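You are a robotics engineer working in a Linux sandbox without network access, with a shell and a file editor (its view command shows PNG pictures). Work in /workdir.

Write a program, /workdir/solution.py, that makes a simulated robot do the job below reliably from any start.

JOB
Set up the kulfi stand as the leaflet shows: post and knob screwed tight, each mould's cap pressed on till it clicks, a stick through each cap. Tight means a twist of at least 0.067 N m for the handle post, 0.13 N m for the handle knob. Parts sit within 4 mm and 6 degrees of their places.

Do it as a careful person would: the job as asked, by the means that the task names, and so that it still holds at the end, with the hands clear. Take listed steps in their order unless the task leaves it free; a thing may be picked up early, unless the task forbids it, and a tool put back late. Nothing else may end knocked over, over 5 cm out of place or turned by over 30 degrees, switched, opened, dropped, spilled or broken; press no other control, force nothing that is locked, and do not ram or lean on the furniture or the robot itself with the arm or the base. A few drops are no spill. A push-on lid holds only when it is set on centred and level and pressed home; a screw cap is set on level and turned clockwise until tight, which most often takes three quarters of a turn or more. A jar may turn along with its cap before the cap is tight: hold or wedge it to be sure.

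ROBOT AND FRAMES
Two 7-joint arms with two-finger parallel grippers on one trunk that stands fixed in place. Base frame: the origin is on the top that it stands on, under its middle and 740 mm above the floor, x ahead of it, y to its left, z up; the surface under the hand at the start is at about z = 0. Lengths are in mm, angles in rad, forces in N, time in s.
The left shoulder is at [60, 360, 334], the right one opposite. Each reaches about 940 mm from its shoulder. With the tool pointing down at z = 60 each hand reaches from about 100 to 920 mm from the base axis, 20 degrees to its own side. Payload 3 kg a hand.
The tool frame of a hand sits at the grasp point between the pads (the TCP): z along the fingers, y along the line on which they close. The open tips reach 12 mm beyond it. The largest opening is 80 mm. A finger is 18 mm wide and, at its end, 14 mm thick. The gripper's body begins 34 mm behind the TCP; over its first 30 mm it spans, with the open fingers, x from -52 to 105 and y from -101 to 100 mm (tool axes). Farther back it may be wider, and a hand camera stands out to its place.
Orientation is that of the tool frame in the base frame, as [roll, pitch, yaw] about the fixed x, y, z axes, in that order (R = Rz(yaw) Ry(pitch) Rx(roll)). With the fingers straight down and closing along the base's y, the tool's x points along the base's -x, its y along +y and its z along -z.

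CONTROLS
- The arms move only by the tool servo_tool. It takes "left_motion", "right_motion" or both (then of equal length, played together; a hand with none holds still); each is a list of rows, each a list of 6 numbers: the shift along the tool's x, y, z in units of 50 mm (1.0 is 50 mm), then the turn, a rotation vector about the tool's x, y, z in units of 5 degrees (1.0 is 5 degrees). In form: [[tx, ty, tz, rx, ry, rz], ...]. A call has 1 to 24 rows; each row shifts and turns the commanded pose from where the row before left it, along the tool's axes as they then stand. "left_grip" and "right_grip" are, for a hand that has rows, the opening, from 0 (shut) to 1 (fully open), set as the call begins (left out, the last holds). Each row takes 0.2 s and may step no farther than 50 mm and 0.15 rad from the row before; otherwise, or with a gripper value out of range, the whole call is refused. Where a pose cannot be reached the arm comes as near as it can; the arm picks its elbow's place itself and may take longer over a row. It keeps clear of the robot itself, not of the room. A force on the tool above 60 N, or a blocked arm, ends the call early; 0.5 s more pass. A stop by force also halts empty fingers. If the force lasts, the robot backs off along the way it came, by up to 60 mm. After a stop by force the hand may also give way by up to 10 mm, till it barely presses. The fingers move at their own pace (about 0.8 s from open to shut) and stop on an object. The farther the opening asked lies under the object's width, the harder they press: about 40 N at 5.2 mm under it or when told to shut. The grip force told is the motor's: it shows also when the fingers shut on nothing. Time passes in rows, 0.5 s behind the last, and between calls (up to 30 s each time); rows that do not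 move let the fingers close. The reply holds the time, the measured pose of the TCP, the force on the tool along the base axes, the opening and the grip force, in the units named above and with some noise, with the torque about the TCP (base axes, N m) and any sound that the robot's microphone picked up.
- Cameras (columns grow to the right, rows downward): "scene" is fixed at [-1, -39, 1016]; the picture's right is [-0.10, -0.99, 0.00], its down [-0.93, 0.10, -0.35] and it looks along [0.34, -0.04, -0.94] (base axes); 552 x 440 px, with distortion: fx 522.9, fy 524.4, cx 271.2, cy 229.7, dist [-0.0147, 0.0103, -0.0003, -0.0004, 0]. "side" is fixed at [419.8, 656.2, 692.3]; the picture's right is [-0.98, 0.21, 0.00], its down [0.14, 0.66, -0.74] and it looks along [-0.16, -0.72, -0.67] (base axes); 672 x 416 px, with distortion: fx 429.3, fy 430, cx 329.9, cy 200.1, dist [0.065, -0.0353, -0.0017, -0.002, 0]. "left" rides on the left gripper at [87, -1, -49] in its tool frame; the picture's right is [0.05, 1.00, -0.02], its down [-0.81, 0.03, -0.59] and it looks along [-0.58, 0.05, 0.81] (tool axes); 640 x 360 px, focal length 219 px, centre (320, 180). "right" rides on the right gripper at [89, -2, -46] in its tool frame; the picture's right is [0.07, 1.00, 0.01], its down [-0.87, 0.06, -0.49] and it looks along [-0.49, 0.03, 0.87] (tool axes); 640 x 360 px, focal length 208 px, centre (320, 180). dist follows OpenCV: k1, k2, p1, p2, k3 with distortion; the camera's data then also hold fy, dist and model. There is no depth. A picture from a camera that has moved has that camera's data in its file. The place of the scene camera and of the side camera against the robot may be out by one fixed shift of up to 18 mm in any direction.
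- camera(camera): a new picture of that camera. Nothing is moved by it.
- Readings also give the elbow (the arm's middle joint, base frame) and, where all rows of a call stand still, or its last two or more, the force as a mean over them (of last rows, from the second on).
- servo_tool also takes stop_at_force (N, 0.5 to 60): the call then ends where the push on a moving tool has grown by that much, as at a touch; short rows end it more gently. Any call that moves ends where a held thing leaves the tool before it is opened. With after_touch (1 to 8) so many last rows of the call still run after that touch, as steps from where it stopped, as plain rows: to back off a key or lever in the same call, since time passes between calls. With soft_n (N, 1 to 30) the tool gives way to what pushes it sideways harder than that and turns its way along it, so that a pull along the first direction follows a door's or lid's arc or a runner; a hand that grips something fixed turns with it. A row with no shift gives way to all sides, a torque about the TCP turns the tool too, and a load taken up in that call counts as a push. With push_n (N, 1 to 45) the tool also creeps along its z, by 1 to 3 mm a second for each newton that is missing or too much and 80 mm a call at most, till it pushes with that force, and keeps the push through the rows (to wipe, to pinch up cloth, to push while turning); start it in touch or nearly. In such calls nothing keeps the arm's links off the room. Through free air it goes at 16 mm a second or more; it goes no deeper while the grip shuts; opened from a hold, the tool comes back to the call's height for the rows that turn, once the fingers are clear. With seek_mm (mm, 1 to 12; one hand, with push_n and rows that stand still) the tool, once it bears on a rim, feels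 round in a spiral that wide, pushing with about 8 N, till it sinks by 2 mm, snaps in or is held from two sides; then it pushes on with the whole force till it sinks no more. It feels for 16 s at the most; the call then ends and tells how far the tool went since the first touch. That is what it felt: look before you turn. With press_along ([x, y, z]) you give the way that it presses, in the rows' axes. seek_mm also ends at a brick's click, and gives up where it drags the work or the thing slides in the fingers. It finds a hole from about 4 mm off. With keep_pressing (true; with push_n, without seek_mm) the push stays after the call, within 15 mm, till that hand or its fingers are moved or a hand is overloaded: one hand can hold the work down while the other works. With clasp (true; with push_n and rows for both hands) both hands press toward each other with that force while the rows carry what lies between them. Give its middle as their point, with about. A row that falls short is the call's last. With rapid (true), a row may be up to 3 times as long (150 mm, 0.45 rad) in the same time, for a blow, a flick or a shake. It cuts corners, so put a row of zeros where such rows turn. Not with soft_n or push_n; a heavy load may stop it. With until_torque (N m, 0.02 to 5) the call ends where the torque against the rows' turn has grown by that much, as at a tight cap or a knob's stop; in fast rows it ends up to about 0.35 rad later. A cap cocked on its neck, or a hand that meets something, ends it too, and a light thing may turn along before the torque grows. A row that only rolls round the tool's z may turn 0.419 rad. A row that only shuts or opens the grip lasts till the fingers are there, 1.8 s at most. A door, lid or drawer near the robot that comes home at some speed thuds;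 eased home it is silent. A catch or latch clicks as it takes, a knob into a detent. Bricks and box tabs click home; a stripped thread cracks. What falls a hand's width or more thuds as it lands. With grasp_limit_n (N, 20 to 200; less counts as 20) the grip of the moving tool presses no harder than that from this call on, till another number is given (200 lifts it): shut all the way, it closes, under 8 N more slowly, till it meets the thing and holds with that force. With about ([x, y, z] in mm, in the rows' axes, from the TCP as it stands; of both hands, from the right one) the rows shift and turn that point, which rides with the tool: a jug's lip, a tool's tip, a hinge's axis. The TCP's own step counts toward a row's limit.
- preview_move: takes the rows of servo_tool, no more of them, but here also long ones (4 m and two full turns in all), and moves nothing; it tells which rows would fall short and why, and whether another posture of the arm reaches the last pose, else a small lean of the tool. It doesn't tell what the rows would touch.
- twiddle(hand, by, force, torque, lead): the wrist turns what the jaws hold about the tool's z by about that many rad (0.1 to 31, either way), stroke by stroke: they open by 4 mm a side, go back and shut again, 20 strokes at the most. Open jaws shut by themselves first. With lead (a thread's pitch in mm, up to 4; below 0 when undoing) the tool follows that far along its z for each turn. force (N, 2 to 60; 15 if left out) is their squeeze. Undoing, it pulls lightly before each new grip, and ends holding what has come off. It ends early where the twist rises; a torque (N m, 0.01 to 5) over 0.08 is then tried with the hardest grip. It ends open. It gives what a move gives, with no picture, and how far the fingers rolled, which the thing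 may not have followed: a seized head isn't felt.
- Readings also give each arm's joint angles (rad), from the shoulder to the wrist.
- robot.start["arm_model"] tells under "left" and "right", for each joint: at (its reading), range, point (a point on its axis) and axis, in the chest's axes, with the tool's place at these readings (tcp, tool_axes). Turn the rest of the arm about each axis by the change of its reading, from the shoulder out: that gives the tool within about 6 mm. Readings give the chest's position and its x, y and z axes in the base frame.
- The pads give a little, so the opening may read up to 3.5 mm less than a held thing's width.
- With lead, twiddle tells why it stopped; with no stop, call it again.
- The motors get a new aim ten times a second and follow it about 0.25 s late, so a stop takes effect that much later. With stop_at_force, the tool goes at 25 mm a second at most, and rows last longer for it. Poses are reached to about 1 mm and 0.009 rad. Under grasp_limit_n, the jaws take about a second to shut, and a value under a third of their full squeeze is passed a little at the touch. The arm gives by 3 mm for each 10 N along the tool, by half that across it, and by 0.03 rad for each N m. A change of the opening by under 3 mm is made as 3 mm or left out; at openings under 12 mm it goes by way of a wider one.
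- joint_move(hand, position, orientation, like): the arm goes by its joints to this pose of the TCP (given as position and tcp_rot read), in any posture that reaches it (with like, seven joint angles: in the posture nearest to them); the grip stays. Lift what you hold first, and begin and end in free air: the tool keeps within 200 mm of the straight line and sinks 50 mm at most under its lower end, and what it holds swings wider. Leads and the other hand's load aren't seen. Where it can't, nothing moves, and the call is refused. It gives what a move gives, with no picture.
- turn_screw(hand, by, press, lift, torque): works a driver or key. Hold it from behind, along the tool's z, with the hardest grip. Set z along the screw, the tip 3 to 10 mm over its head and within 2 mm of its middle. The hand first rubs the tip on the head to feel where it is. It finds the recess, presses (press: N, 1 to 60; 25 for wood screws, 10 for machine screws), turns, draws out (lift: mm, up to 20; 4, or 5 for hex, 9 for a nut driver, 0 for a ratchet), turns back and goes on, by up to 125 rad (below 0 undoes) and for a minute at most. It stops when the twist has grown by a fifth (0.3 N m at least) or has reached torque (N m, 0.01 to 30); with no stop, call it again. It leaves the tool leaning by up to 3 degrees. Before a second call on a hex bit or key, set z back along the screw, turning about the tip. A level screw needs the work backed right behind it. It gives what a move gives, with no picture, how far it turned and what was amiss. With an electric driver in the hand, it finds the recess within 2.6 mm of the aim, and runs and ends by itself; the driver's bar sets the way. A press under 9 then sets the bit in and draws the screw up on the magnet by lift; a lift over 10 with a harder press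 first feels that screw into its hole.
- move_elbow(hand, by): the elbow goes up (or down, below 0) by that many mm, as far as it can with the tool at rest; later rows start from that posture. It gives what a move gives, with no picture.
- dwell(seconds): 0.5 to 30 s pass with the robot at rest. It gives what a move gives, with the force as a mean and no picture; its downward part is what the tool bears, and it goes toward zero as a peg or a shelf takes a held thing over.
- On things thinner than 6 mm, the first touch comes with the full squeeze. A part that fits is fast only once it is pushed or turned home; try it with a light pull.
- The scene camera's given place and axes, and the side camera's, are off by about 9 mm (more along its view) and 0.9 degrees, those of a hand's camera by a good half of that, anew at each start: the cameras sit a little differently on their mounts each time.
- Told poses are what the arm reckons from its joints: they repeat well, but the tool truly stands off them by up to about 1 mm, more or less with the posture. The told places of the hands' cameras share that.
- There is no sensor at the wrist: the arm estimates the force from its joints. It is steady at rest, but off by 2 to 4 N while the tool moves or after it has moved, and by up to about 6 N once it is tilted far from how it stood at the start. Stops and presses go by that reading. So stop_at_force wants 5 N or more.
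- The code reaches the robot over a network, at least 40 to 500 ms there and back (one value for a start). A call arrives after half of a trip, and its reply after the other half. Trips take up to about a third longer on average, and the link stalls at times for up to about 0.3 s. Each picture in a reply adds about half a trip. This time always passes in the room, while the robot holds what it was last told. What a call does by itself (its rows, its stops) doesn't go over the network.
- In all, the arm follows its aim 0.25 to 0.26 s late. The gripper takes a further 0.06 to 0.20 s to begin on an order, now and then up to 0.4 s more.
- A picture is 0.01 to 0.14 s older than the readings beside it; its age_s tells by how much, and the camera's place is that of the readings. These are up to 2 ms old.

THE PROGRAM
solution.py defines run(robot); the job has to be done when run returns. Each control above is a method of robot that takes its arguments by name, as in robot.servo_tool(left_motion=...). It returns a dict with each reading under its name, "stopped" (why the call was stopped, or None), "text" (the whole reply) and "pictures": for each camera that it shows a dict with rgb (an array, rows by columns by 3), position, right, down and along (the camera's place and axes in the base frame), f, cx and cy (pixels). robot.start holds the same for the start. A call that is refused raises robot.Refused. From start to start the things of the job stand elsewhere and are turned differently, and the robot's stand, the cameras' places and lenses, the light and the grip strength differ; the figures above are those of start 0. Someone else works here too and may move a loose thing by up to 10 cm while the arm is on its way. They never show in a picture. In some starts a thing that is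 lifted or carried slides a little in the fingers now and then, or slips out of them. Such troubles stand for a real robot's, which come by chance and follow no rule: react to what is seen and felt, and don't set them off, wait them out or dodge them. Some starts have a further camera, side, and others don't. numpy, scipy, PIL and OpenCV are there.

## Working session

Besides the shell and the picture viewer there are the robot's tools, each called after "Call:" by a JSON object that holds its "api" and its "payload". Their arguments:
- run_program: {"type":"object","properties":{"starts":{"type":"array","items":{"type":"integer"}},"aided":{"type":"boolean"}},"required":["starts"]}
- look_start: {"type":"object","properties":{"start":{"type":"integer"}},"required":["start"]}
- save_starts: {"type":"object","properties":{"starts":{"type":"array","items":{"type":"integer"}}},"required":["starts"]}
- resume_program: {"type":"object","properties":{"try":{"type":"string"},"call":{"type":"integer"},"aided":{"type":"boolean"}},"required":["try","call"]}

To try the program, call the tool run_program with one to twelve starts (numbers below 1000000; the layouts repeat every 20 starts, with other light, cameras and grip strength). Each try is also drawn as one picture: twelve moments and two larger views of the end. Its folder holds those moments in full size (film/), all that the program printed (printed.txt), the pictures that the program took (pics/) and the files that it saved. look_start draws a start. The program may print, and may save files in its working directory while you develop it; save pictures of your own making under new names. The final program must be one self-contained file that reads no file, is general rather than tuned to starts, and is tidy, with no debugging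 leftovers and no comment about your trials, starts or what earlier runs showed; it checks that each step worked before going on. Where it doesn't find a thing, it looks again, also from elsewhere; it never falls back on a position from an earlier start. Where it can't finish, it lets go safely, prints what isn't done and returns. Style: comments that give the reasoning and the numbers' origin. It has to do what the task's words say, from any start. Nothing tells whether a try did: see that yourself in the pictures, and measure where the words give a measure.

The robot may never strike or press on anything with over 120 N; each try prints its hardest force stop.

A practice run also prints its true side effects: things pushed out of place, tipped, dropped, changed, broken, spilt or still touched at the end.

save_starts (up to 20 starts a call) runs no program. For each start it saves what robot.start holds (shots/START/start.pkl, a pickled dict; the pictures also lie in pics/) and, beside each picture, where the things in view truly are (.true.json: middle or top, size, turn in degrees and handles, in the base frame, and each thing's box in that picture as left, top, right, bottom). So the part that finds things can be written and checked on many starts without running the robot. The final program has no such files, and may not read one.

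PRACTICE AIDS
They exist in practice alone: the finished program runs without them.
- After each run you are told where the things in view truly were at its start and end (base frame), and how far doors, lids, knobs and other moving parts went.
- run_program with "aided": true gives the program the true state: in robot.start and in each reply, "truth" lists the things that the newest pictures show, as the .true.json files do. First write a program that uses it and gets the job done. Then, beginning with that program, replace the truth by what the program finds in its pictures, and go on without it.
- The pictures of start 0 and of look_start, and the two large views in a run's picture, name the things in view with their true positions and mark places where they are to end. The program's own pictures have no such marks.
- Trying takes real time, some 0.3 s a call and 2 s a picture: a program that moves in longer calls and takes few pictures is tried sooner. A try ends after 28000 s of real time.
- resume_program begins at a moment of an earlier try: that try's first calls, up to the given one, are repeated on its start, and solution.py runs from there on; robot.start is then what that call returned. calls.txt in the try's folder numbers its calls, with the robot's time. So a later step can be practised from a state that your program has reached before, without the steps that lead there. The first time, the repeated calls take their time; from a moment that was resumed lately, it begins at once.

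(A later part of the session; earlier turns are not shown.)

View /workdir/v/scenes0.png

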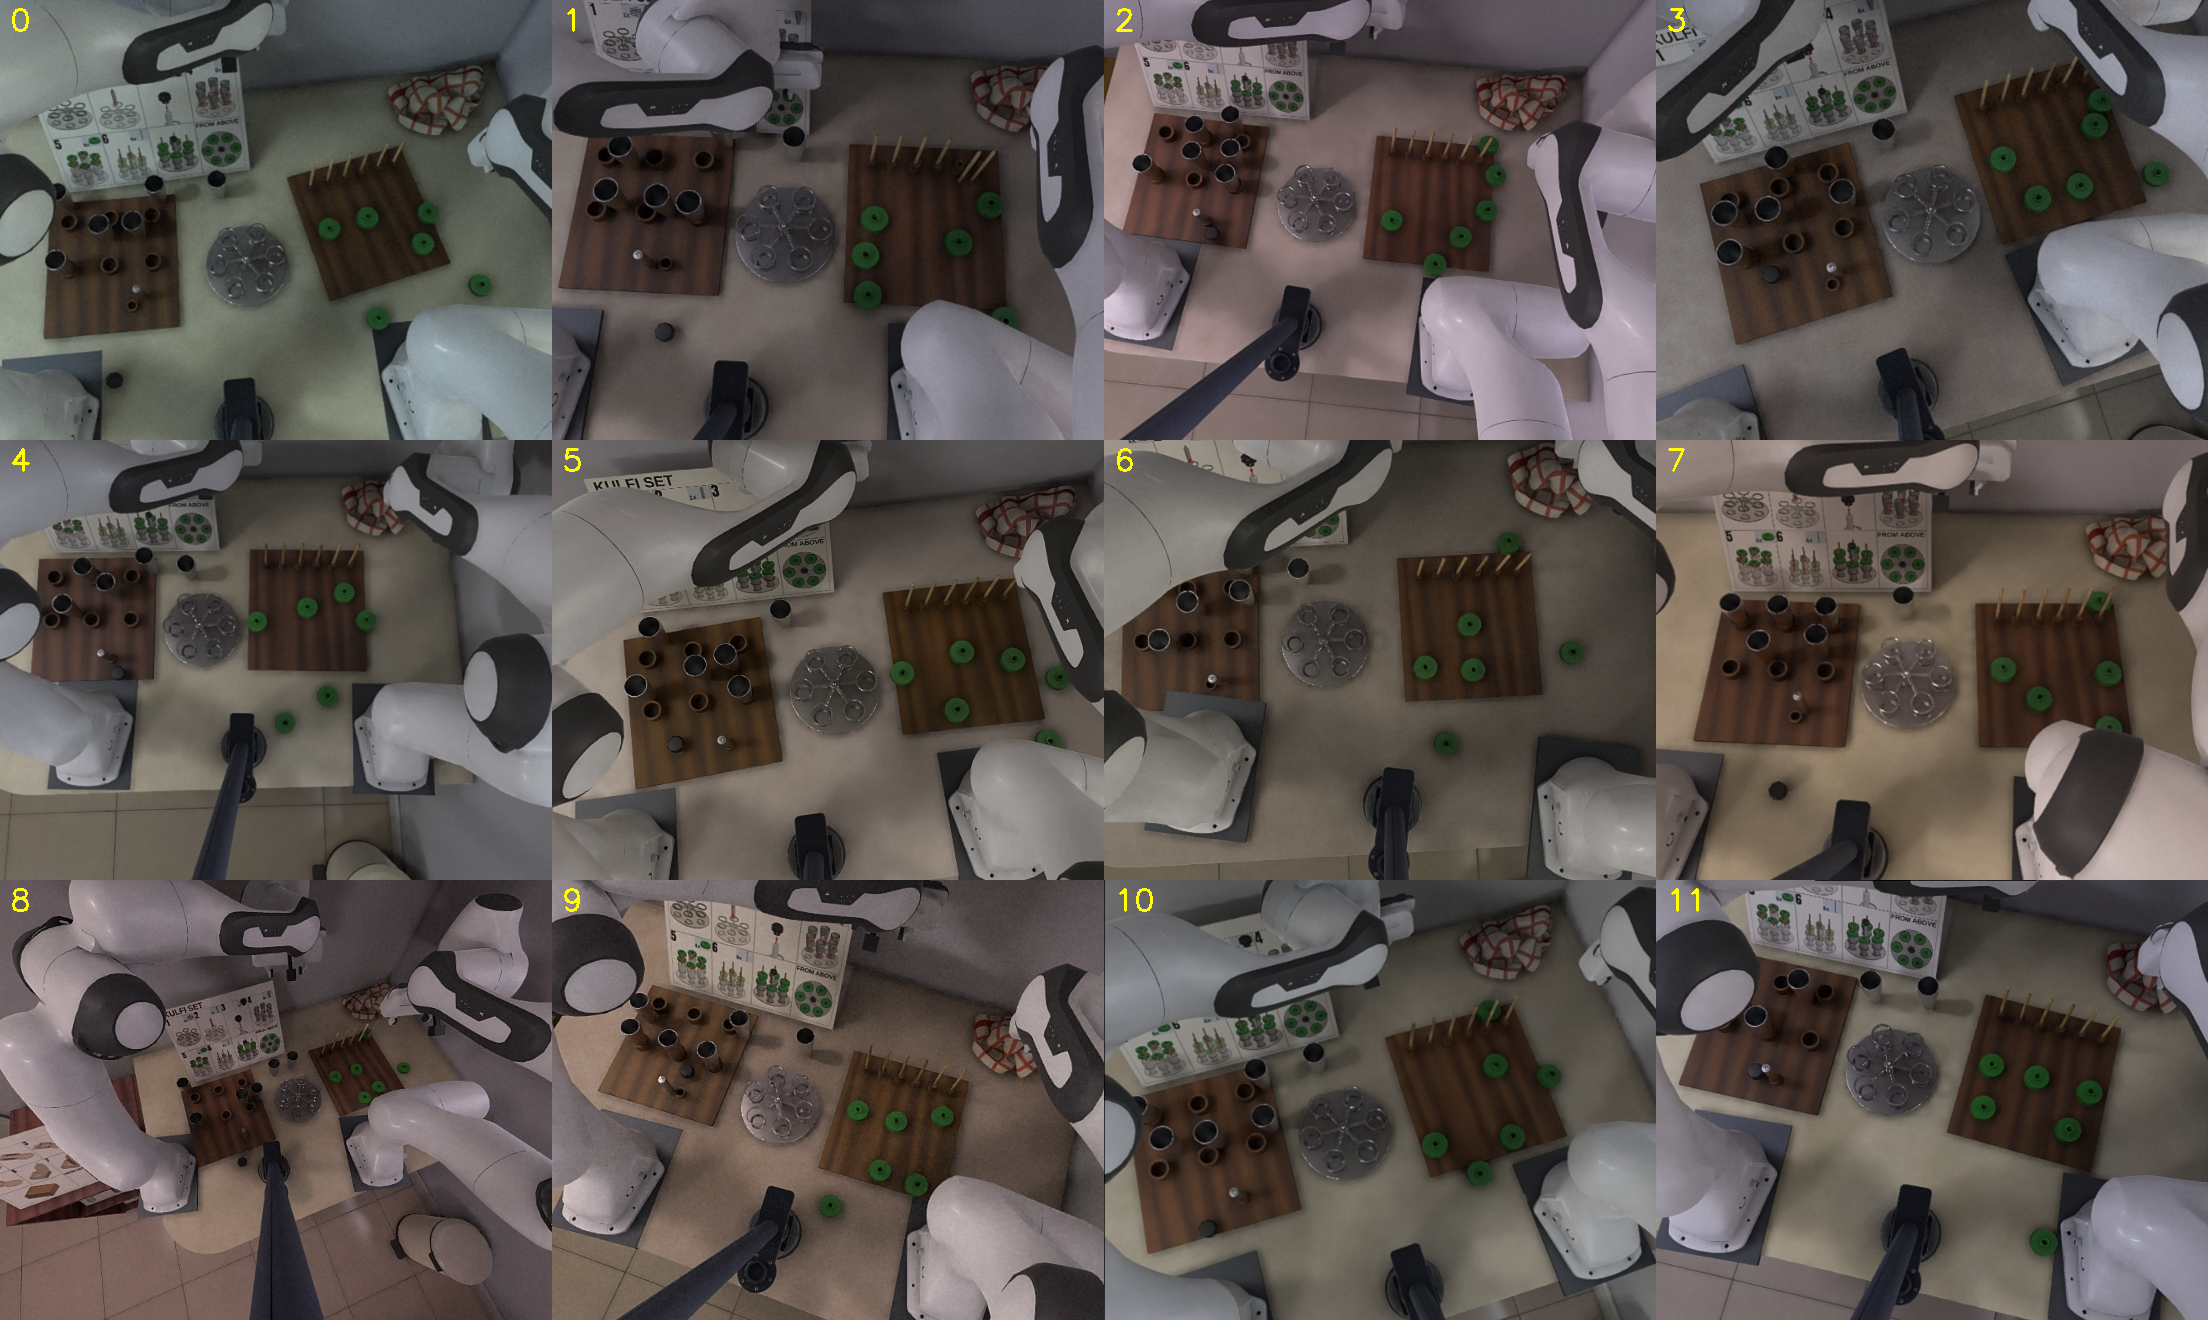

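View /workdir/v/scenes1.png

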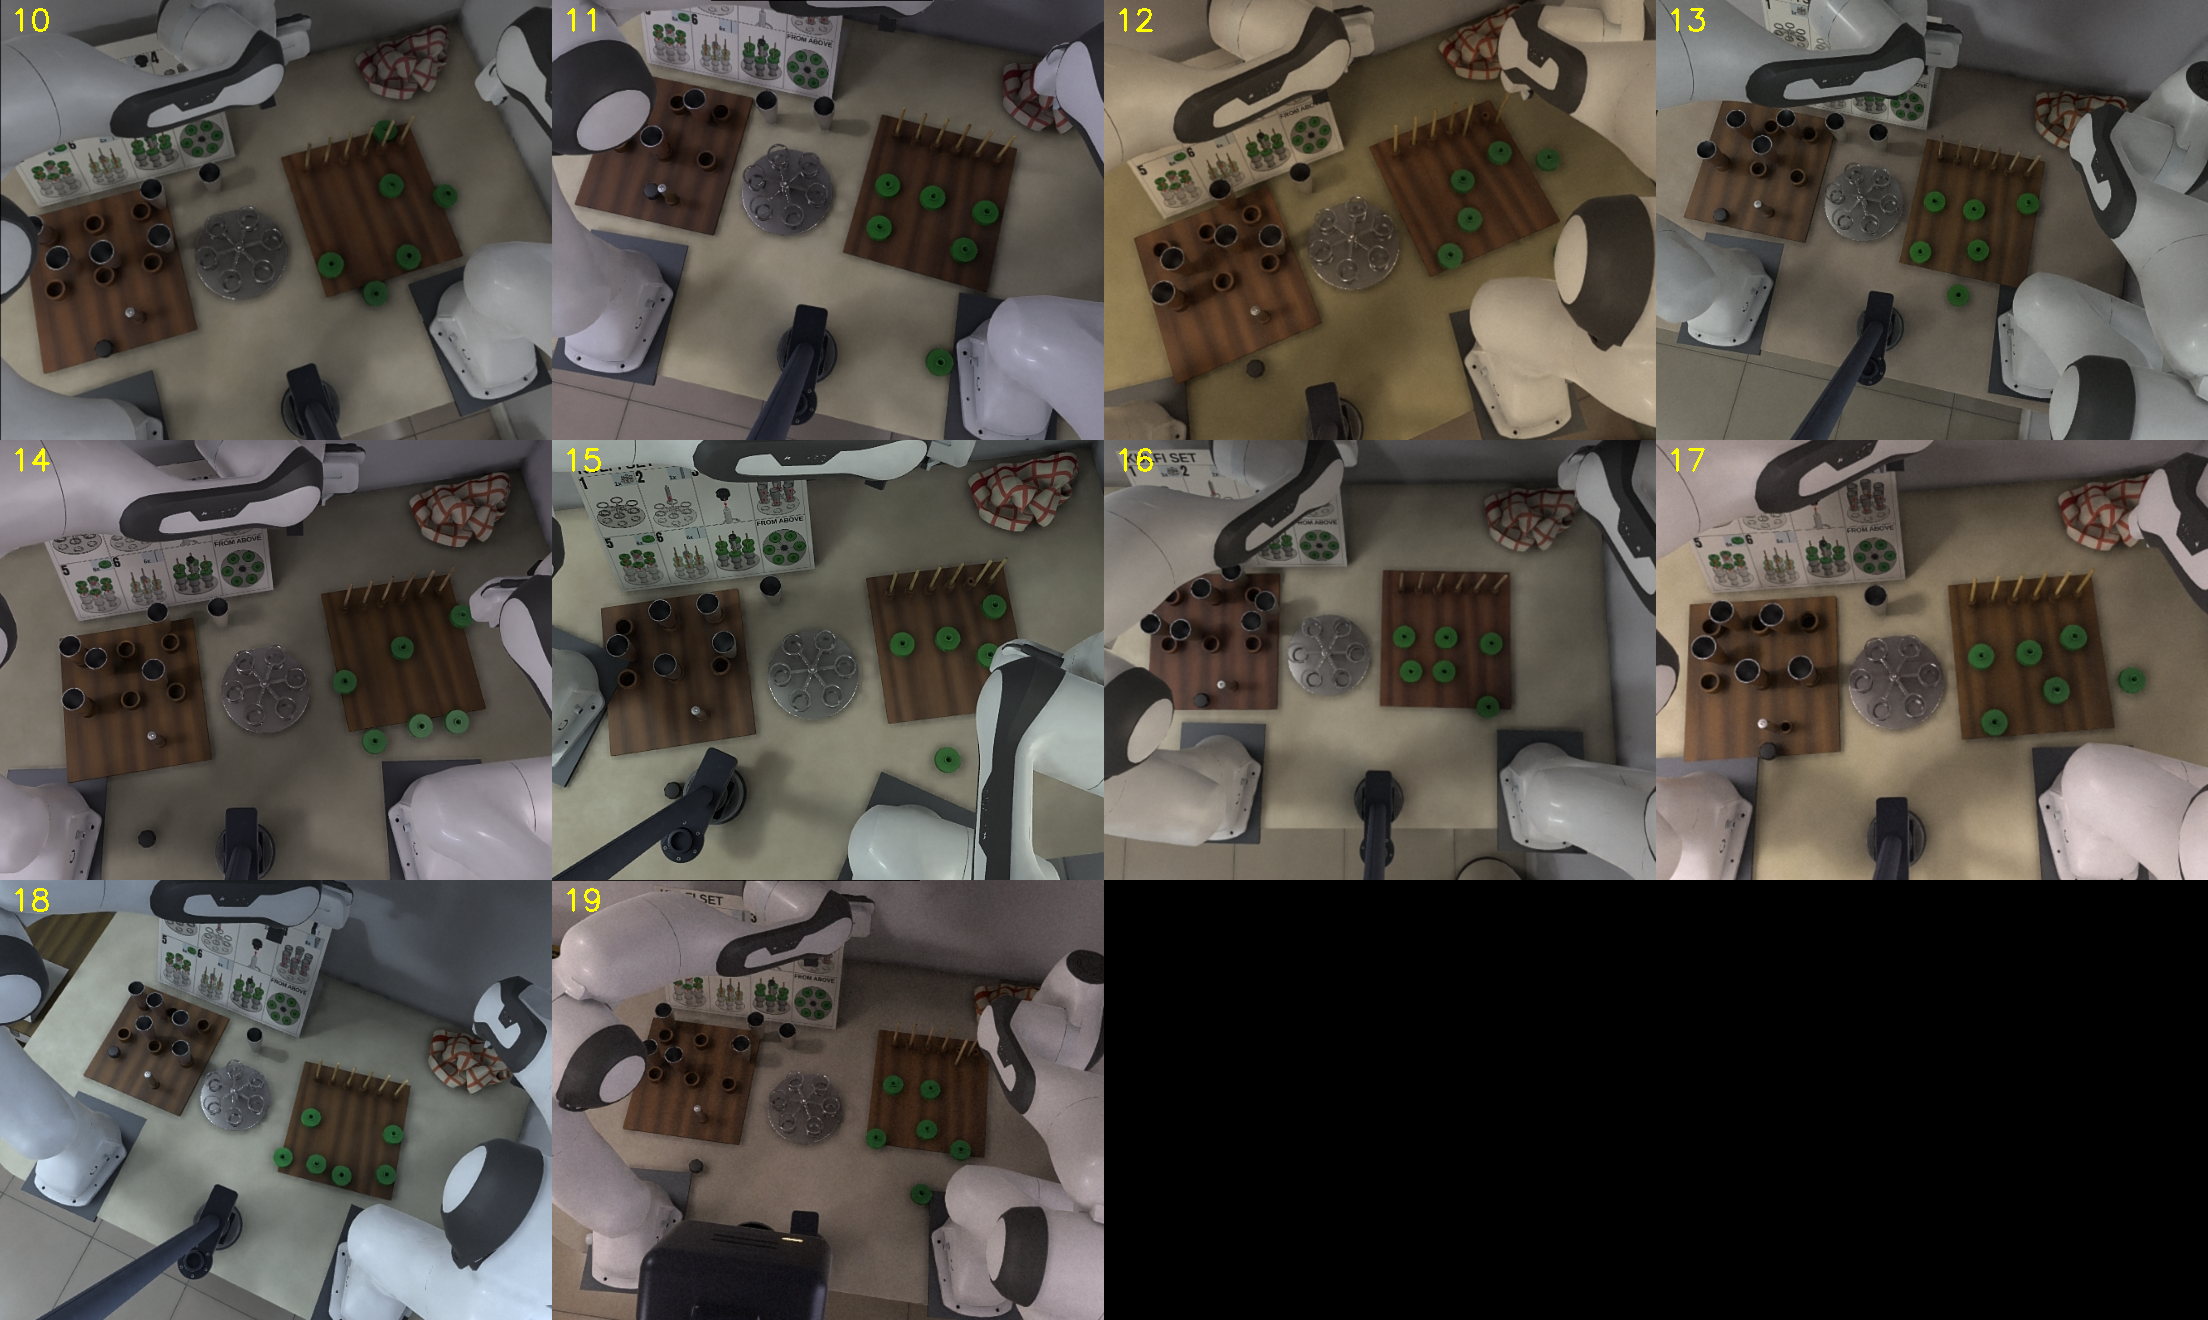

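```bash
cd /workdir && python3 -c "
import json
for i in range(20):
    t=json.load(open(f'shots/{i}/pics/000_scene.true.json'))['things']
    print('---',i)
    d={}
    for x in t: d.setdefault(x['name'],[]).append(x)
    for k,v in d.items():
        print(' ',k,v[0]['size'],v[0]['yaw'],[(int(x['centre'][0]),int(x['centre'][1]),int(x['foot_top_z'][0]))+((x['tilt'],) if x['tilt'] else ()) for x in (v if 'stick' not in k else [v[0],v[-1]])])
"
```

```text
--- 0
  kulfi stand [166.0, 166.0, 63.0] -86.0 [(300, -29, 0)]
  kulfi mould [39.0, 39.0, 79.0] 138.0 [(320, 325, 8), (460, 16, 0), (458, 139, 8), (458, 328, 8), (383, 246, 8), (384, 182, 8)]
  kulfi stick [6.0, 6.0, 121.0] 102.0 [(452, -174, 8), (490, -357, 8)]
  handle post [15.0, 15.0, 80.0] -124.0 [(253, 177, 8)]
  handle knob [29.0, 29.0, 23.0] 136.0 [(98, 233, 0)]
  kulfi mould cap [45.0, 44.0, 17.0] 97.0 [(168, -275, 0)]
--- 1
  kulfi stand [190.0, 190.0, 72.0] -90.0 [(318, -63, -9)]
  kulfi mould [45.0, 45.0, 91.0] 59.0 [(359, 256, -1), (352, 164, -1), (343, 105, -1), (501, 67, -1), (446, 244, -1), (484, -73, -9)]
  kulfi stick [6.0, 6.0, 139.0] 90.0 [(465, -222, -1), (444, -424, -1, 1)]
  handle post [17.0, 17.0, 92.0] -136.0 [(246, 183, -1)]
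  handle knob [33.0, 33.0, 27.0] 153.0 [(122, 139, -9)]
  kulfi mould cap [52.0, 50.0, 19.0] 61.0 [(280, -216, -1)]
--- 2
  kulfi stand [186.0, 186.0, 70.0] -86.0 [(286, 14, -2)]
  kulfi mould [44.0, 44.0, 89.0] 137.0 [(285, 402, 6), (334, 303, 6), (294, 215, 6), (437, 239, 6), (399, 314, 6), (356, 219, 6)]
  kulfi stick [6.0, 6.0, 136.0] 94.0 [(444, -141, 6), (458, -349, 6)]
  handle post [17.0, 17.0, 90.0] -137.0 [(198, 257, 6)]
  handle knob [32.0, 32.0, 26.0] 135.0 [(167, 233, 6)]
  kulfi mould cap [50.0, 49.0, 19.0] -49.0 [(274, -169, 6)]
--- 3
  kulfi stand [189.0, 189.0, 71.0] -96.0 [(285, -160, -6)]
  kulfi mould [45.0, 45.0, 90.0] 80.0 [(337, 195, 3), (386, 109, 3), (366, -22, 3), (407, 182, 3), (470, 65, 3), (451, -133, -6)]
  kulfi stick [6.0, 6.0, 138.0] 84.0 [(445, -333, 3), (423, -545, 3)]
  handle post [17.0, 17.0, 92.0] 14.0 [(247, 43, 3)]
  handle knob [33.0, 33.0, 27.0] 76.0 [(287, 156, 3)]
  kulfi mould cap [52.0, 50.0, 19.0] -10.0 [(234, -362, 3)]
--- 4
  kulfi stand [187.0, 187.0, 70.0] -88.0 [(285, 110, -3)]
  kulfi mould [44.0, 44.0, 89.0] 167.0 [(318, 508, 6), (371, 325, 6), (437, 240, 6), (317, 418, 6), (408, 381, 6), (424, 144, -3)]
  kulfi stick [6.0, 6.0, 136.0] 90.0 [(453, -45, 6), (454, -254, 6)]
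  handle post [17.0, 17.0, 90.0] 89.0 [(206, 325, 6)]
  handle knob [32.0, 32.0, 26.0] -124.0 [(167, 301, 6)]
  kulfi mould cap [51.0, 49.0, 19.0] 118.0 [(58, -98, -3)]
--- 5
  kulfi stand [184.0, 184.0, 69.0] -90.0 [(312, -74, -3)]
  kulfi mould [43.0, 43.0, 88.0] 63.0 [(348, 298, 5), (374, 185, 5), (322, 106, 5), (463, 269, 5), (470, 14, -3), (389, 128, 5)]
  kulfi stick [6.0, 6.0, 134.0] 89.0 [(465, -245, 5), (461, -452, 5)]
  handle post [17.0, 17.0, 89.0] -140.0 [(227, 147, 5)]
  handle knob [32.0, 32.0, 26.0] 130.0 [(239, 248, 5)]
  kulfi mould cap [50.0, 49.0, 19.0] -137.0 [(236, -313, 5)]
--- 6
  kulfi stand [167.0, 167.0, 63.0] -81.0 [(285, 164, -10)]
  kulfi mould [39.0, 39.0, 80.0] 150.0 [(244, 452, -2), (409, 333, -2), (407, 224, -10), (341, 521, -2), (319, 412, -2), (351, 322, -2)]
  kulfi stick [6.0, 6.0, 122.0] 100.0 [(434, 3, -2), (467, -182, -2)]
  handle post [15.0, 15.0, 81.0] 112.0 [(188, 349, -2)]
  handle knob [29.0, 29.0, 23.0] -72.0 [(92, 466, -10)]
  kulfi mould cap [45.0, 44.0, 17.0] -139.0 [(123, -88, -10)]
--- 7
  kulfi stand [177.0, 177.0, 66.0] -88.0 [(319, -58, -4)]
  kulfi mould [42.0, 42.0, 84.0] 142.0 [(348, 213, 4), (466, -38, -4), (368, 111, 4), (422, 281, 4), (425, 191, 4), (428, 102, 4)]
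  kulfi stick [6.0, 6.0, 129.0] 94.0 [(462, -219, 4), (476, -417, 4)]
  handle post [16.0, 16.0, 85.0] 111.0 [(251, 126, 4)]
  handle knob [31.0, 31.0, 25.0] -21.0 [(97, 147, -4)]
  kulfi mould cap [48.0, 47.0, 18.0] 8.0 [(303, -303, 4)]
--- 8
  kulfi stand [181.0, 181.0, 68.0] -76.0 [(247, -119, -7)]
  kulfi mould [43.0, 43.0, 87.0] -134.0 [(186, 242, 1), (255, 85, 1), (369, -40, -7), (322, 291, 1), (273, 31, 1), (394, -113, -7)]
  kulfi stick [6.0, 6.0, 133.0] 104.0 [(425, -242, 1), (475, -439, 1)]
  handle post [16.0, 16.0, 88.0] -99.0 [(129, 87, 1)]
  handle knob [32.0, 32.0, 25.0] -27.0 [(34, 106, -7)]
  kulfi mould cap [49.0, 48.0, 18.0] 139.0 [(223, -370, 1)]
--- 9
  kulfi stand [175.0, 175.0, 66.0] -97.0 [(266, 68, -2)]
  kulfi mould [41.0, 41.0, 83.0] 74.0 [(329, 419, 5), (325, 331, 5), (321, 243, 5), (413, 200, 5), (395, 425, 5), (413, 49, -2)]
  kulfi stick [6.0, 6.0, 128.0] 88.0 [(401, -97, 5), (395, -294, 5)]
  handle post [16.0, 16.0, 84.0] -104.0 [(234, 313, 5)]
  handle knob [30.0, 30.0, 25.0] 116.0 [(285, 292, 5)]
  kulfi mould cap [48.0, 46.0, 18.0] 16.0 [(80, -96, -2)]
--- 10
  kulfi stand [186.0, 186.0, 70.0] -92.0 [(321, 37, -6)]
  kulfi mould [44.0, 44.0, 89.0] 178.0 [(394, 358, 2), (380, 279, 2), (474, 49, -6), (468, 392, 2), (472, 164, 2), (378, 172, 2)]
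  kulfi stick [6.0, 6.0, 136.0] 89.0 [(449, -145, 2), (445, -354, 2)]
  handle post [17.0, 17.0, 90.0] -120.0 [(259, 258, 2)]
  handle knob [32.0, 32.0, 26.0] 96.0 [(220, 331, 2)]
  kulfi mould cap [51.0, 49.0, 19.0] 32.0 [(161, -190, -8, 11)]
--- 11
  kulfi stand [178.0, 178.0, 67.0] -96.0 [(297, 95, -5)]
  kulfi mould [42.0, 42.0, 85.0] -114.0 [(364, 396, 3), (332, 350, 3), (420, 290, 3), (427, 474, 3), (445, 158, -5), (452, 48, -5)]
  kulfi stick [6.0, 6.0, 130.0] 84.0 [(445, -99, 3), (424, -297, 3)]
  handle post [16.0, 16.0, 86.0] 119.0 [(240, 310, 3)]
  handle knob [31.0, 31.0, 25.0] -125.0 [(246, 348, 3)]
  kulfi mould cap [48.0, 47.0, 18.0] -134.0 [(252, -94, 3)]
--- 12
  kulfi stand [189.0, 189.0, 71.0] -79.0 [(338, -106, -5)]
  kulfi mould [45.0, 45.0, 90.0] -43.0 [(296, 253, 4), (482, -33, -5), (360, 43, 4), (357, 230, 4), (478, 125, 4), (380, 126, 4)]
  kulfi stick [6.0, 6.0, 138.0] 101.0 [(512, -236, 4), (543, -473, 4, 1)]
  handle post [17.0, 17.0, 91.0] -124.0 [(229, 94, 4)]
  handle knob [33.0, 33.0, 27.0] 123.0 [(136, 123, -5)]
  kulfi mould cap [51.0, 50.0, 19.0] -129.0 [(334, -351, 4)]
--- 13
  kulfi stand [191.0, 191.0, 72.0] -93.0 [(286, 90, -2)]
  kulfi mould [45.0, 45.0, 91.0] 14.0 [(331, 449, 7), (434, 288, 7), (437, 73, -2), (415, 401, 7), (362, 328, 7), (449, 177, -2)]
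  kulfi stick [6.0, 6.0, 139.0] 87.0 [(425, -76, 7), (413, -290, 7)]
  handle post [17.0, 17.0, 92.0] 98.0 [(226, 310, 7)]
  handle knob [33.0, 33.0, 27.0] 92.0 [(199, 414, 7)]
  kulfi mould cap [52.0, 51.0, 19.0] 0.0 [(185, -65, 7)]
--- 14
  kulfi stand [174.0, 174.0, 65.0] -80.0 [(303, -41, -4)]
  kulfi mould [41.0, 41.0, 83.0] -124.0 [(272, 305, 4), (448, 45, -4), (324, 162, 4), (374, 319, 4), (348, 269, 4), (437, 159, 4)]
  kulfi stick [6.0, 6.0, 127.0] 98.0 [(468, -205, 4), (496, -398, 4)]
  handle post [16.0, 16.0, 84.0] -171.0 [(204, 162, 4)]
  handle knob [30.0, 30.0, 24.0] -82.0 [(27, 177, -4)]
  kulfi mould cap [47.0, 46.0, 18.0] -57.0 [(195, -249, -4)]
--- 15
  kulfi stand [174.0, 174.0, 65.0] -59.0 [(275, -72, -10)]
  kulfi mould [41.0, 41.0, 83.0] -54.0 [(168, 262, -2), (170, 168, -2), (250, 91, -2), (382, 60, -10), (257, 223, -2), (304, 149, -2)]
  kulfi stick [6.0, 6.0, 127.0] 121.0 [(479, -145, -2), (579, -313, -2)]
  handle post [16.0, 16.0, 84.0] -138.0 [(119, 84, -2)]
  handle knob [30.0, 30.0, 24.0] 36.0 [(-26, 73, -10)]
  kulfi mould cap [47.0, 46.0, 18.0] 145.0 [(226, -364, -10)]
--- 16
  kulfi stand [188.0, 188.0, 71.0] -88.0 [(318, 122, -6)]
  kulfi mould [44.0, 44.0, 90.0] -101.0 [(367, 494, 3), (421, 251, 3), (377, 278, 3), (356, 429, 3), (446, 391, 3), (487, 328, 3)]
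  kulfi stick [6.0, 6.0, 137.0] 90.0 [(473, -39, 3), (472, -251, 3)]
  handle post [17.0, 17.0, 91.0] 14.0 [(241, 338, 3)]
  handle knob [33.0, 33.0, 26.0] -39.0 [(207, 400, 3)]
  kulfi mould cap [51.0, 50.0, 19.0] -83.0 [(283, -66, 3)]
--- 17
  kulfi stand [187.0, 187.0, 70.0] -87.0 [(293, -3, -7)]
  kulfi mould [44.0, 44.0, 89.0] -114.0 [(346, 339, 1), (301, 258, 1), (304, 164, 1), (414, 311, 1), (441, 29, -7), (406, 219, 1)]
  kulfi stick [6.0, 6.0, 136.0] 93.0 [(446, -155, 1), (457, -364, 1)]
  handle post [17.0, 17.0, 90.0] 49.0 [(207, 230, 1)]
  handle knob [33.0, 33.0, 26.0] 40.0 [(163, 235, 1)]
  kulfi mould cap [51.0, 50.0, 19.0] 22.0 [(206, -190, 1)]
--- 18
  kulfi stand [170.0, 170.0, 64.0] -97.0 [(290, 86, -1)]
  kulfi mould [40.0, 40.0, 81.0] -100.0 [(418, 350, 7), (352, 345, 7), (328, 236, 7), (430, 407, 7), (429, 92, -1), (399, 271, 7)]
  kulfi stick [6.0, 6.0, 124.0] 98.0 [(407, -80, 7), (434, -269, 7)]
  handle post [15.0, 15.0, 82.0] -135.0 [(242, 280, 7)]
  handle knob [30.0, 30.0, 24.0] -6.0 [(277, 408, 7)]
  kulfi mould cap [46.0, 45.0, 17.0] -105.0 [(209, -155, 7)]
--- 19
  kulfi stand [169.0, 169.0, 64.0] -94.0 [(328, 28, -7)]
  kulfi mould [40.0, 40.0, 81.0] 145.0 [(413, 381, 0), (508, 364, 0), (484, 79, -7), (439, 178, 0), (400, 322, 0), (502, 153, 0)]
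  kulfi stick [6.0, 6.0, 123.0] 87.0 [(497, -167, 0), (489, -345, 0, 1)]
  handle post [15.0, 15.0, 82.0] -71.0 [(282, 253, 0)]
  handle knob [29.0, 29.0, 24.0] -24.0 [(171, 251, -7)]
  kulfi mould cap [46.0, 45.0, 17.0] 67.0 [(149, -242, -7)]
```

```bash
cd /workdir && python3 -c "
import pickle,cv2,numpy as np
ims=[]
for i in [1,4,6,8,10,12,14,15,19]:
    s=pickle.load(open(f'shots/{i}/start.pkl','rb'))
    im=s['pictures']['side']['rgb'][...,::-1].copy()
    print(i,im.shape,s['pictures']['side']['position'],s['pictures']['side']['f'],s['pictures']['scene']['f'],s['pictures']['scene']['model'],s['pictures']['left']['f'],s['pictures']['right']['f'], list(s['pictures']['left']))
    im=cv2.resize(im,(672,416))
    cv2.putText(im,str(i),(10,30),0,1,(0,255,255),2)
    ims.append(im)
cv2.imwrite(f'v/sides.png',np.vstack([np.hstack(ims[r*3:r*3+3]) for r in range(3)]))
from scipy.spatial.transform import Rotation as Ro
np.set_printoptions(precision=2,suppress=True)
for i in range(20):
    s=pickle.load(open(f'shots/{i}/start.pkl','rb'))
    o=[]
    for h in ['left','right']:
        R=Ro.from_euler('xyz',s[h+'_tcp_rot']).as_matrix(); p=np.array(s[h+'_position']); c=s['pictures'][h]
        o+= [R.T@(c['position']-p), R.T@c['along'], c['f']]
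    print(i,*o)
"
```

```text
1 (416, 672, 3) [127.8 672.7 507.6] 503.8 544.5 radial 227.3 227.7 ['position', 'right', 'down', 'along', 'f', 'cx', 'cy', 'age_s', 'rgb']
4 (416, 672, 3) [336.6 713.5 873.3] 463.4 447.7 radial 237.5 226.2 ['position', 'right', 'down', 'along', 'f', 'cx', 'cy', 'age_s', 'rgb']
6 (416, 672, 3) [4.000e-01 9.353e+02 3.809e+02] 504.4 566.2 radial 209.1 216.1 ['position', 'right', 'down', 'along', 'f', 'cx', 'cy', 'age_s', 'rgb']
8 (416, 672, 3) [-306.4  555.9 1068.1] 580.0 240.9 radial 202.1 204.5 ['position', 'right', 'down', 'along', 'f', 'cx', 'cy', 'age_s', 'rgb']
10 (416, 672, 3) [-488.2 1395.5 1571.1] 550.4 529.4 radial 213.4 211.3 ['position', 'right', 'down', 'along', 'f', 'cx', 'cy', 'age_s', 'rgb']
12 (416, 672, 3) [270.7 609.9 651.6] 440.3 534.7 radial 231.4 221.9 ['position', 'right', 'down', 'along', 'f', 'cx', 'cy', 'age_s', 'rgb']
14 (416, 672, 3) [405.4 674.7 620. ] 447.0 546.9 radial 221.3 232.0 ['position', 'right', 'down', 'along', 'f', 'cx', 'cy', 'age_s', 'rgb']
15 (416, 672, 3) [-221.5  333.6  826.4] 408.6 570.3 radial 213.3 241.5 ['position', 'right', 'down', 'along', 'f', 'cx', 'cy', 'age_s', 'rgb']
19 (416, 672, 3) [234.7 700.1 672.8] 397.2 597.7 radial 241.0 252.9 ['position', 'right', 'down', 'along', 'f', 'cx', 'cy', 'age_s', 'rgb']
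0 [ 86.4   -0.95 -48.6 ] [-0.58  0.05  0.81] 218.9 [ 89.39  -3.2  -45.43] [-0.49  0.03  0.87] 207.5
1 [ 83.6   -5.13 -42.7 ] [-0.61  0.03  0.79] 227.3 [ 87.2   -0.84 -41.9 ] [-0.61  0.02  0.79] 227.7
2 [ 91.69  -5.28 -45.51] [-0.5   0.02  0.86] 250.5 [ 90.8   -1.81 -44.98] [-0.55  0.    0.83] 234.9
3 [ 83.51  -5.49 -44.8 ] [-0.51 -0.01  0.86] 247.4 [ 86.     2.86 -42.  ] [-0.5  -0.03  0.86] 217.8
4 [ 91.94  -5.57 -47.42] [-0.57  0.02  0.82] 237.5 [ 93.9   -4.53 -46.4 ] [-0.6  -0.03  0.8 ] 226.2
5 [ 90.5    5.57 -42.7 ] [-0.54  0.06  0.84] 245.5 [ 84.49   0.8  -43.03] [-0.54  0.05  0.84] 240.3
6 [ 91.3    2.53 -47.58] [-0.5  -0.06  0.87] 209.1 [ 87.3    3.38 -48.  ] [-0.58  0.02  0.82] 216.1
7 [ 92.01   1.78 -45.68] [-0.55 -0.06  0.83] 231.1 [ 93.6   -5.02 -46.3 ] [-0.62  0.    0.79] 235.8
8 [ 93.6    0.86 -47.6 ] [-0.49 -0.04  0.87] 202.1 [ 86.     0.72 -45.6 ] [-0.6   0.02  0.8 ] 204.5
9 [ 87.2   -5.33 -43.5 ] [-0.54  0.04  0.84] 216.7 [ 93.2   -6.88 -48.  ] [-0.59 -0.    0.81] 232.9
10 [ 91.41  -4.04 -48.18] [-0.53 -0.06  0.84] 213.4 [ 91.3   -6.52 -44.19] [-0.56 -0.02  0.83] 211.3
11 [ 86.1    1.88 -42.2 ] [-0.6   0.06  0.8 ] 238.4 [ 91.3   -2.04 -46.  ] [-0.6  -0.06  0.8 ] 252.2
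12 [ 92.11  -5.68 -44.31] [-0.55 -0.02  0.83] 231.4 [ 85.6   -4.63 -44.  ] [-0.54 -0.06  0.84] 221.9
13 [ 90.3    2.88 -42.9 ] [-0.51 -0.06  0.86] 255.6 [ 91.2    3.77 -42.5 ] [-0.58 -0.04  0.81] 230.3
14 [ 88.09   3.47 -43.31] [-0.62 -0.01  0.79] 221.3 [ 83.6    3.82 -43.  ] [-0.59 -0.05  0.8 ] 232.0
15 [ 89.6    3.16 -46.8 ] [-0.55 -0.07  0.84] 213.3 [ 87.8   -3.32 -47.22] [-0.61  0.06  0.79] 241.5
16 [ 91.51  -5.76 -45.78] [-0.56  0.04  0.83] 221.6 [ 90.39   3.27 -43.11] [-0.63 -0.02  0.78] 255.7
17 [ 84.8   -5.75 -44.7 ] [-0.5  -0.04  0.86] 204.5 [ 90.61   3.68 -46.4 ] [-0.53 -0.05  0.84] 248.7
18 [ 92.6    5.09 -48.51] [-0.57  0.03  0.82] 205.2 [ 87.9   -2.62 -47.18] [-0.62 -0.05  0.78] 255.1
19 [ 83.3    1.61 -45.4 ] [-0.61  0.05  0.79] 241.0 [ 85.2    2.53 -41.8 ] [-0.57 -0.05  0.82] 252.9
```

View /workdir/v/sides.png

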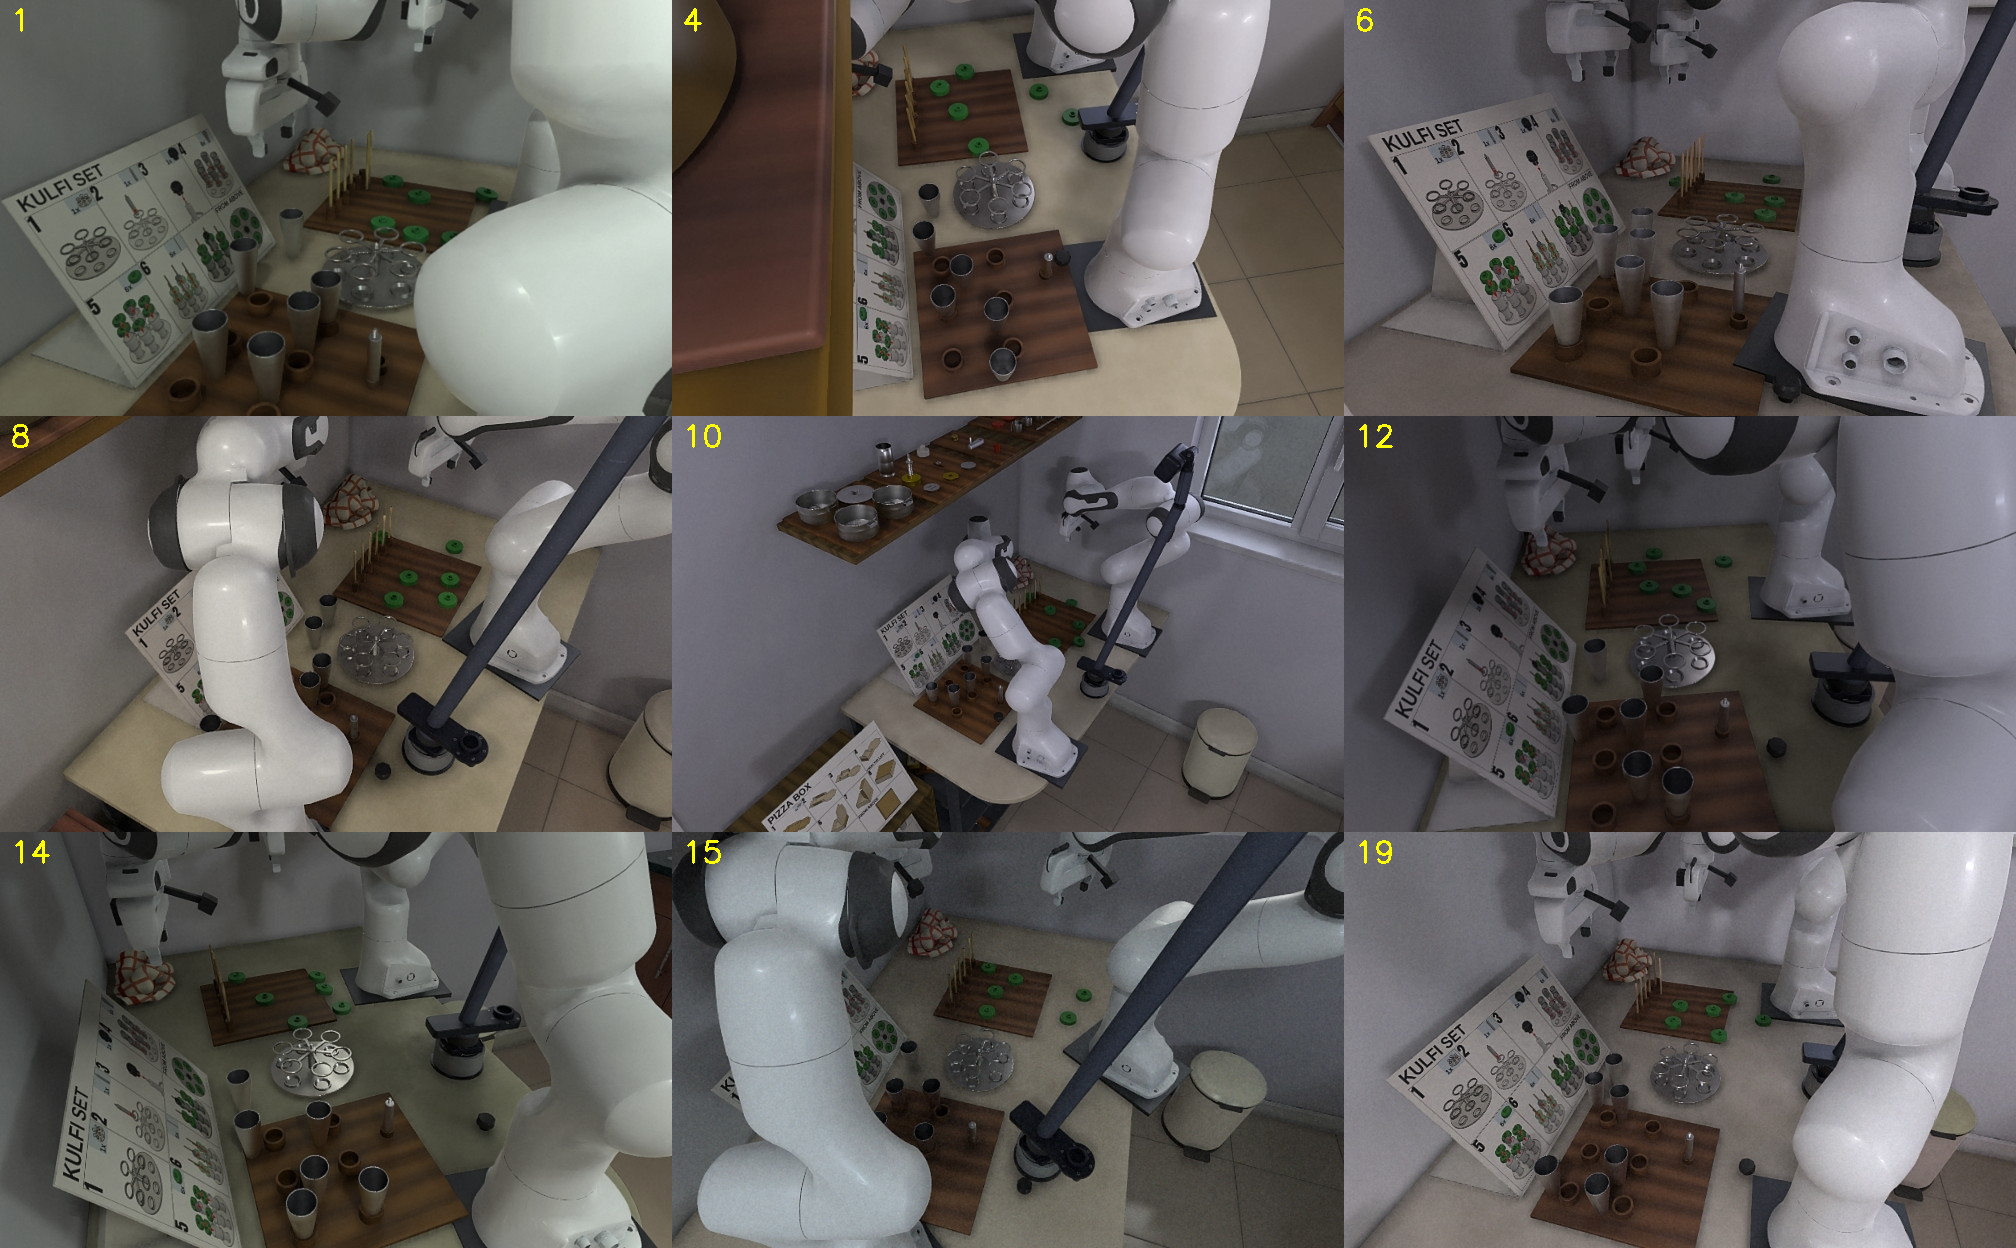

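```bash
cd /workdir && mkdir -p dev && cat > dev/base0.py <<'EOF'
import numpy as np, pickle, time, cv2
from scipy.spatial.transform import Rotation as Ro
np.set_printoptions(precision=2, suppress=True, linewidth=200)
def down(yaw=0.0, pitch=0.0):
    "tool down; yaw 0 = camera toward robot; pitch>0 tips the fingers toward the camera side"
    return Ro.from_euler('z', yaw).as_matrix() @ np.diag([-1., 1, -1]) @ Ro.from_euler('y', pitch).as_matrix()
class Arm:
    def __init__(s, robot, hand):
        s.r, s.h = robot, hand
        s.upd(robot.start)
    def upd(s, d):
        s.d = d
        s.p = np.array(d[s.h + '_position'], float)
        s.R = Ro.from_euler('xyz', d[s.h + '_tcp_rot']).as_matrix()
        return d
    def rows(s, rows, grip=None, **kw):
        a = {s.h + '_motion': [list(map(float, r)) for r in rows]}
        if grip is not None: a[s.h + '_grip'] = grip / 80
        return s.upd(s.r.servo_tool(**a, **kw))
    def plan(s, p, R=None, step=40, turn=0.14):
        R = s.R if R is None else R
        dp = np.array(p, float) - s.p
        rv = Ro.from_matrix(s.R.T @ R).as_rotvec()
        n = max(1, int(np.ceil(max(np.linalg.norm(dp) / step, np.linalg.norm(rv) / turn))))
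        out = []
        for i in range(n):
            Ri = s.R @ Ro.from_rotvec(rv * i / n).as_matrix()
            out.append(list(Ri.T @ dp / n / 50) + list(np.degrees(rv / n) / 5))
        return out
    def go(s, p, R=None, grip=None, step=40, still=0, **kw):
        rows = s.plan(p, R, step) + [[0] * 6] * still
        for i in range(0, len(rows), 24):
            d = s.rows(rows[i:i + 24], grip, **kw)
            if d['stopped']: print('STOP', d['stopped']); break
        return d
    def look(s, target, dist, yaw, tilt):
        "camera looks at target from dist, tilt from vertical"
        c = s.r.start['pictures'][s.h]
        R0 = Ro.from_euler('xyz', s.r.start[s.h + '_tcp_rot']).as_matrix()
        cp = R0.T @ (c['position'] - np.array(s.r.start[s.h + '_position'])); al = R0.T @ c['along']
        R = down(yaw, np.arctan2(-al[0], al[2]) - tilt)
        p = np.array(target) - R @ al * dist - R @ cp
        print('look from', p)
        s.go(p, R)
        return s.r.camera(camera=s.h)
EOF
cat dev/base0.py > solution.py; cat >> solution.py <<'EOF'
def run(robot):
    L, R = Arm(robot, 'left'), Arm(robot, 'right')
    print([m for m in dir(robot) if not m.startswith('_')])
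    t=time.time()
    d = L.go([430, 150, 270], down(0))
    print(time.time()-t, d['text'], list(d.keys()), list(d['pictures']))
    t=time.time()
    d = robot.camera(camera='left'); print(time.time()-t, d['text'], list(d.keys()))
    print(d.get('truth'))
    L.go([510, 150, 200], down(0, -0.3)); robot.camera(camera='left')
    L.go([540, 240, 190], down(0, -0.3)); robot.camera(camera='left')
    L.go([540, 60, 190], down(0, -0.3)); robot.camera(camera='left')
    L.go([400, 0, 200], down(0))
    L.look([300, -29, 40], 170, 0, 0)
    L.look([300, -29, 40], 130, 0, 0.6)
    L.go([300, -29, 110], down(0)); robot.camera(camera='left')
    L.go([300, 100, 200], down(0))
    L.go([253, 177, 130], down(1.0)); robot.camera(camera='left')
    L.go([253, 177, 100], down(1.0)); robot.camera(camera='left')
    L.go([253, 177, 70], down(1.0)); robot.camera(camera='left')
    L.go([253, 177, 200], down(0))
    L.look([380, 240, 50], 250, 0, 0.1)
    R.look([330, -290, 10], 280, 0, 0.1)
    R.go([470, -260, 170], down(0)); robot.camera(camera='right')
    R.go([300, -260, 170], down(0))
    R.go([350, -215, 50], down(0)); robot.camera(camera='right')
    R.go([350, -260, 200], down(0))
    robot.camera(camera='scene')
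EOF
```

```text
(no output)
```

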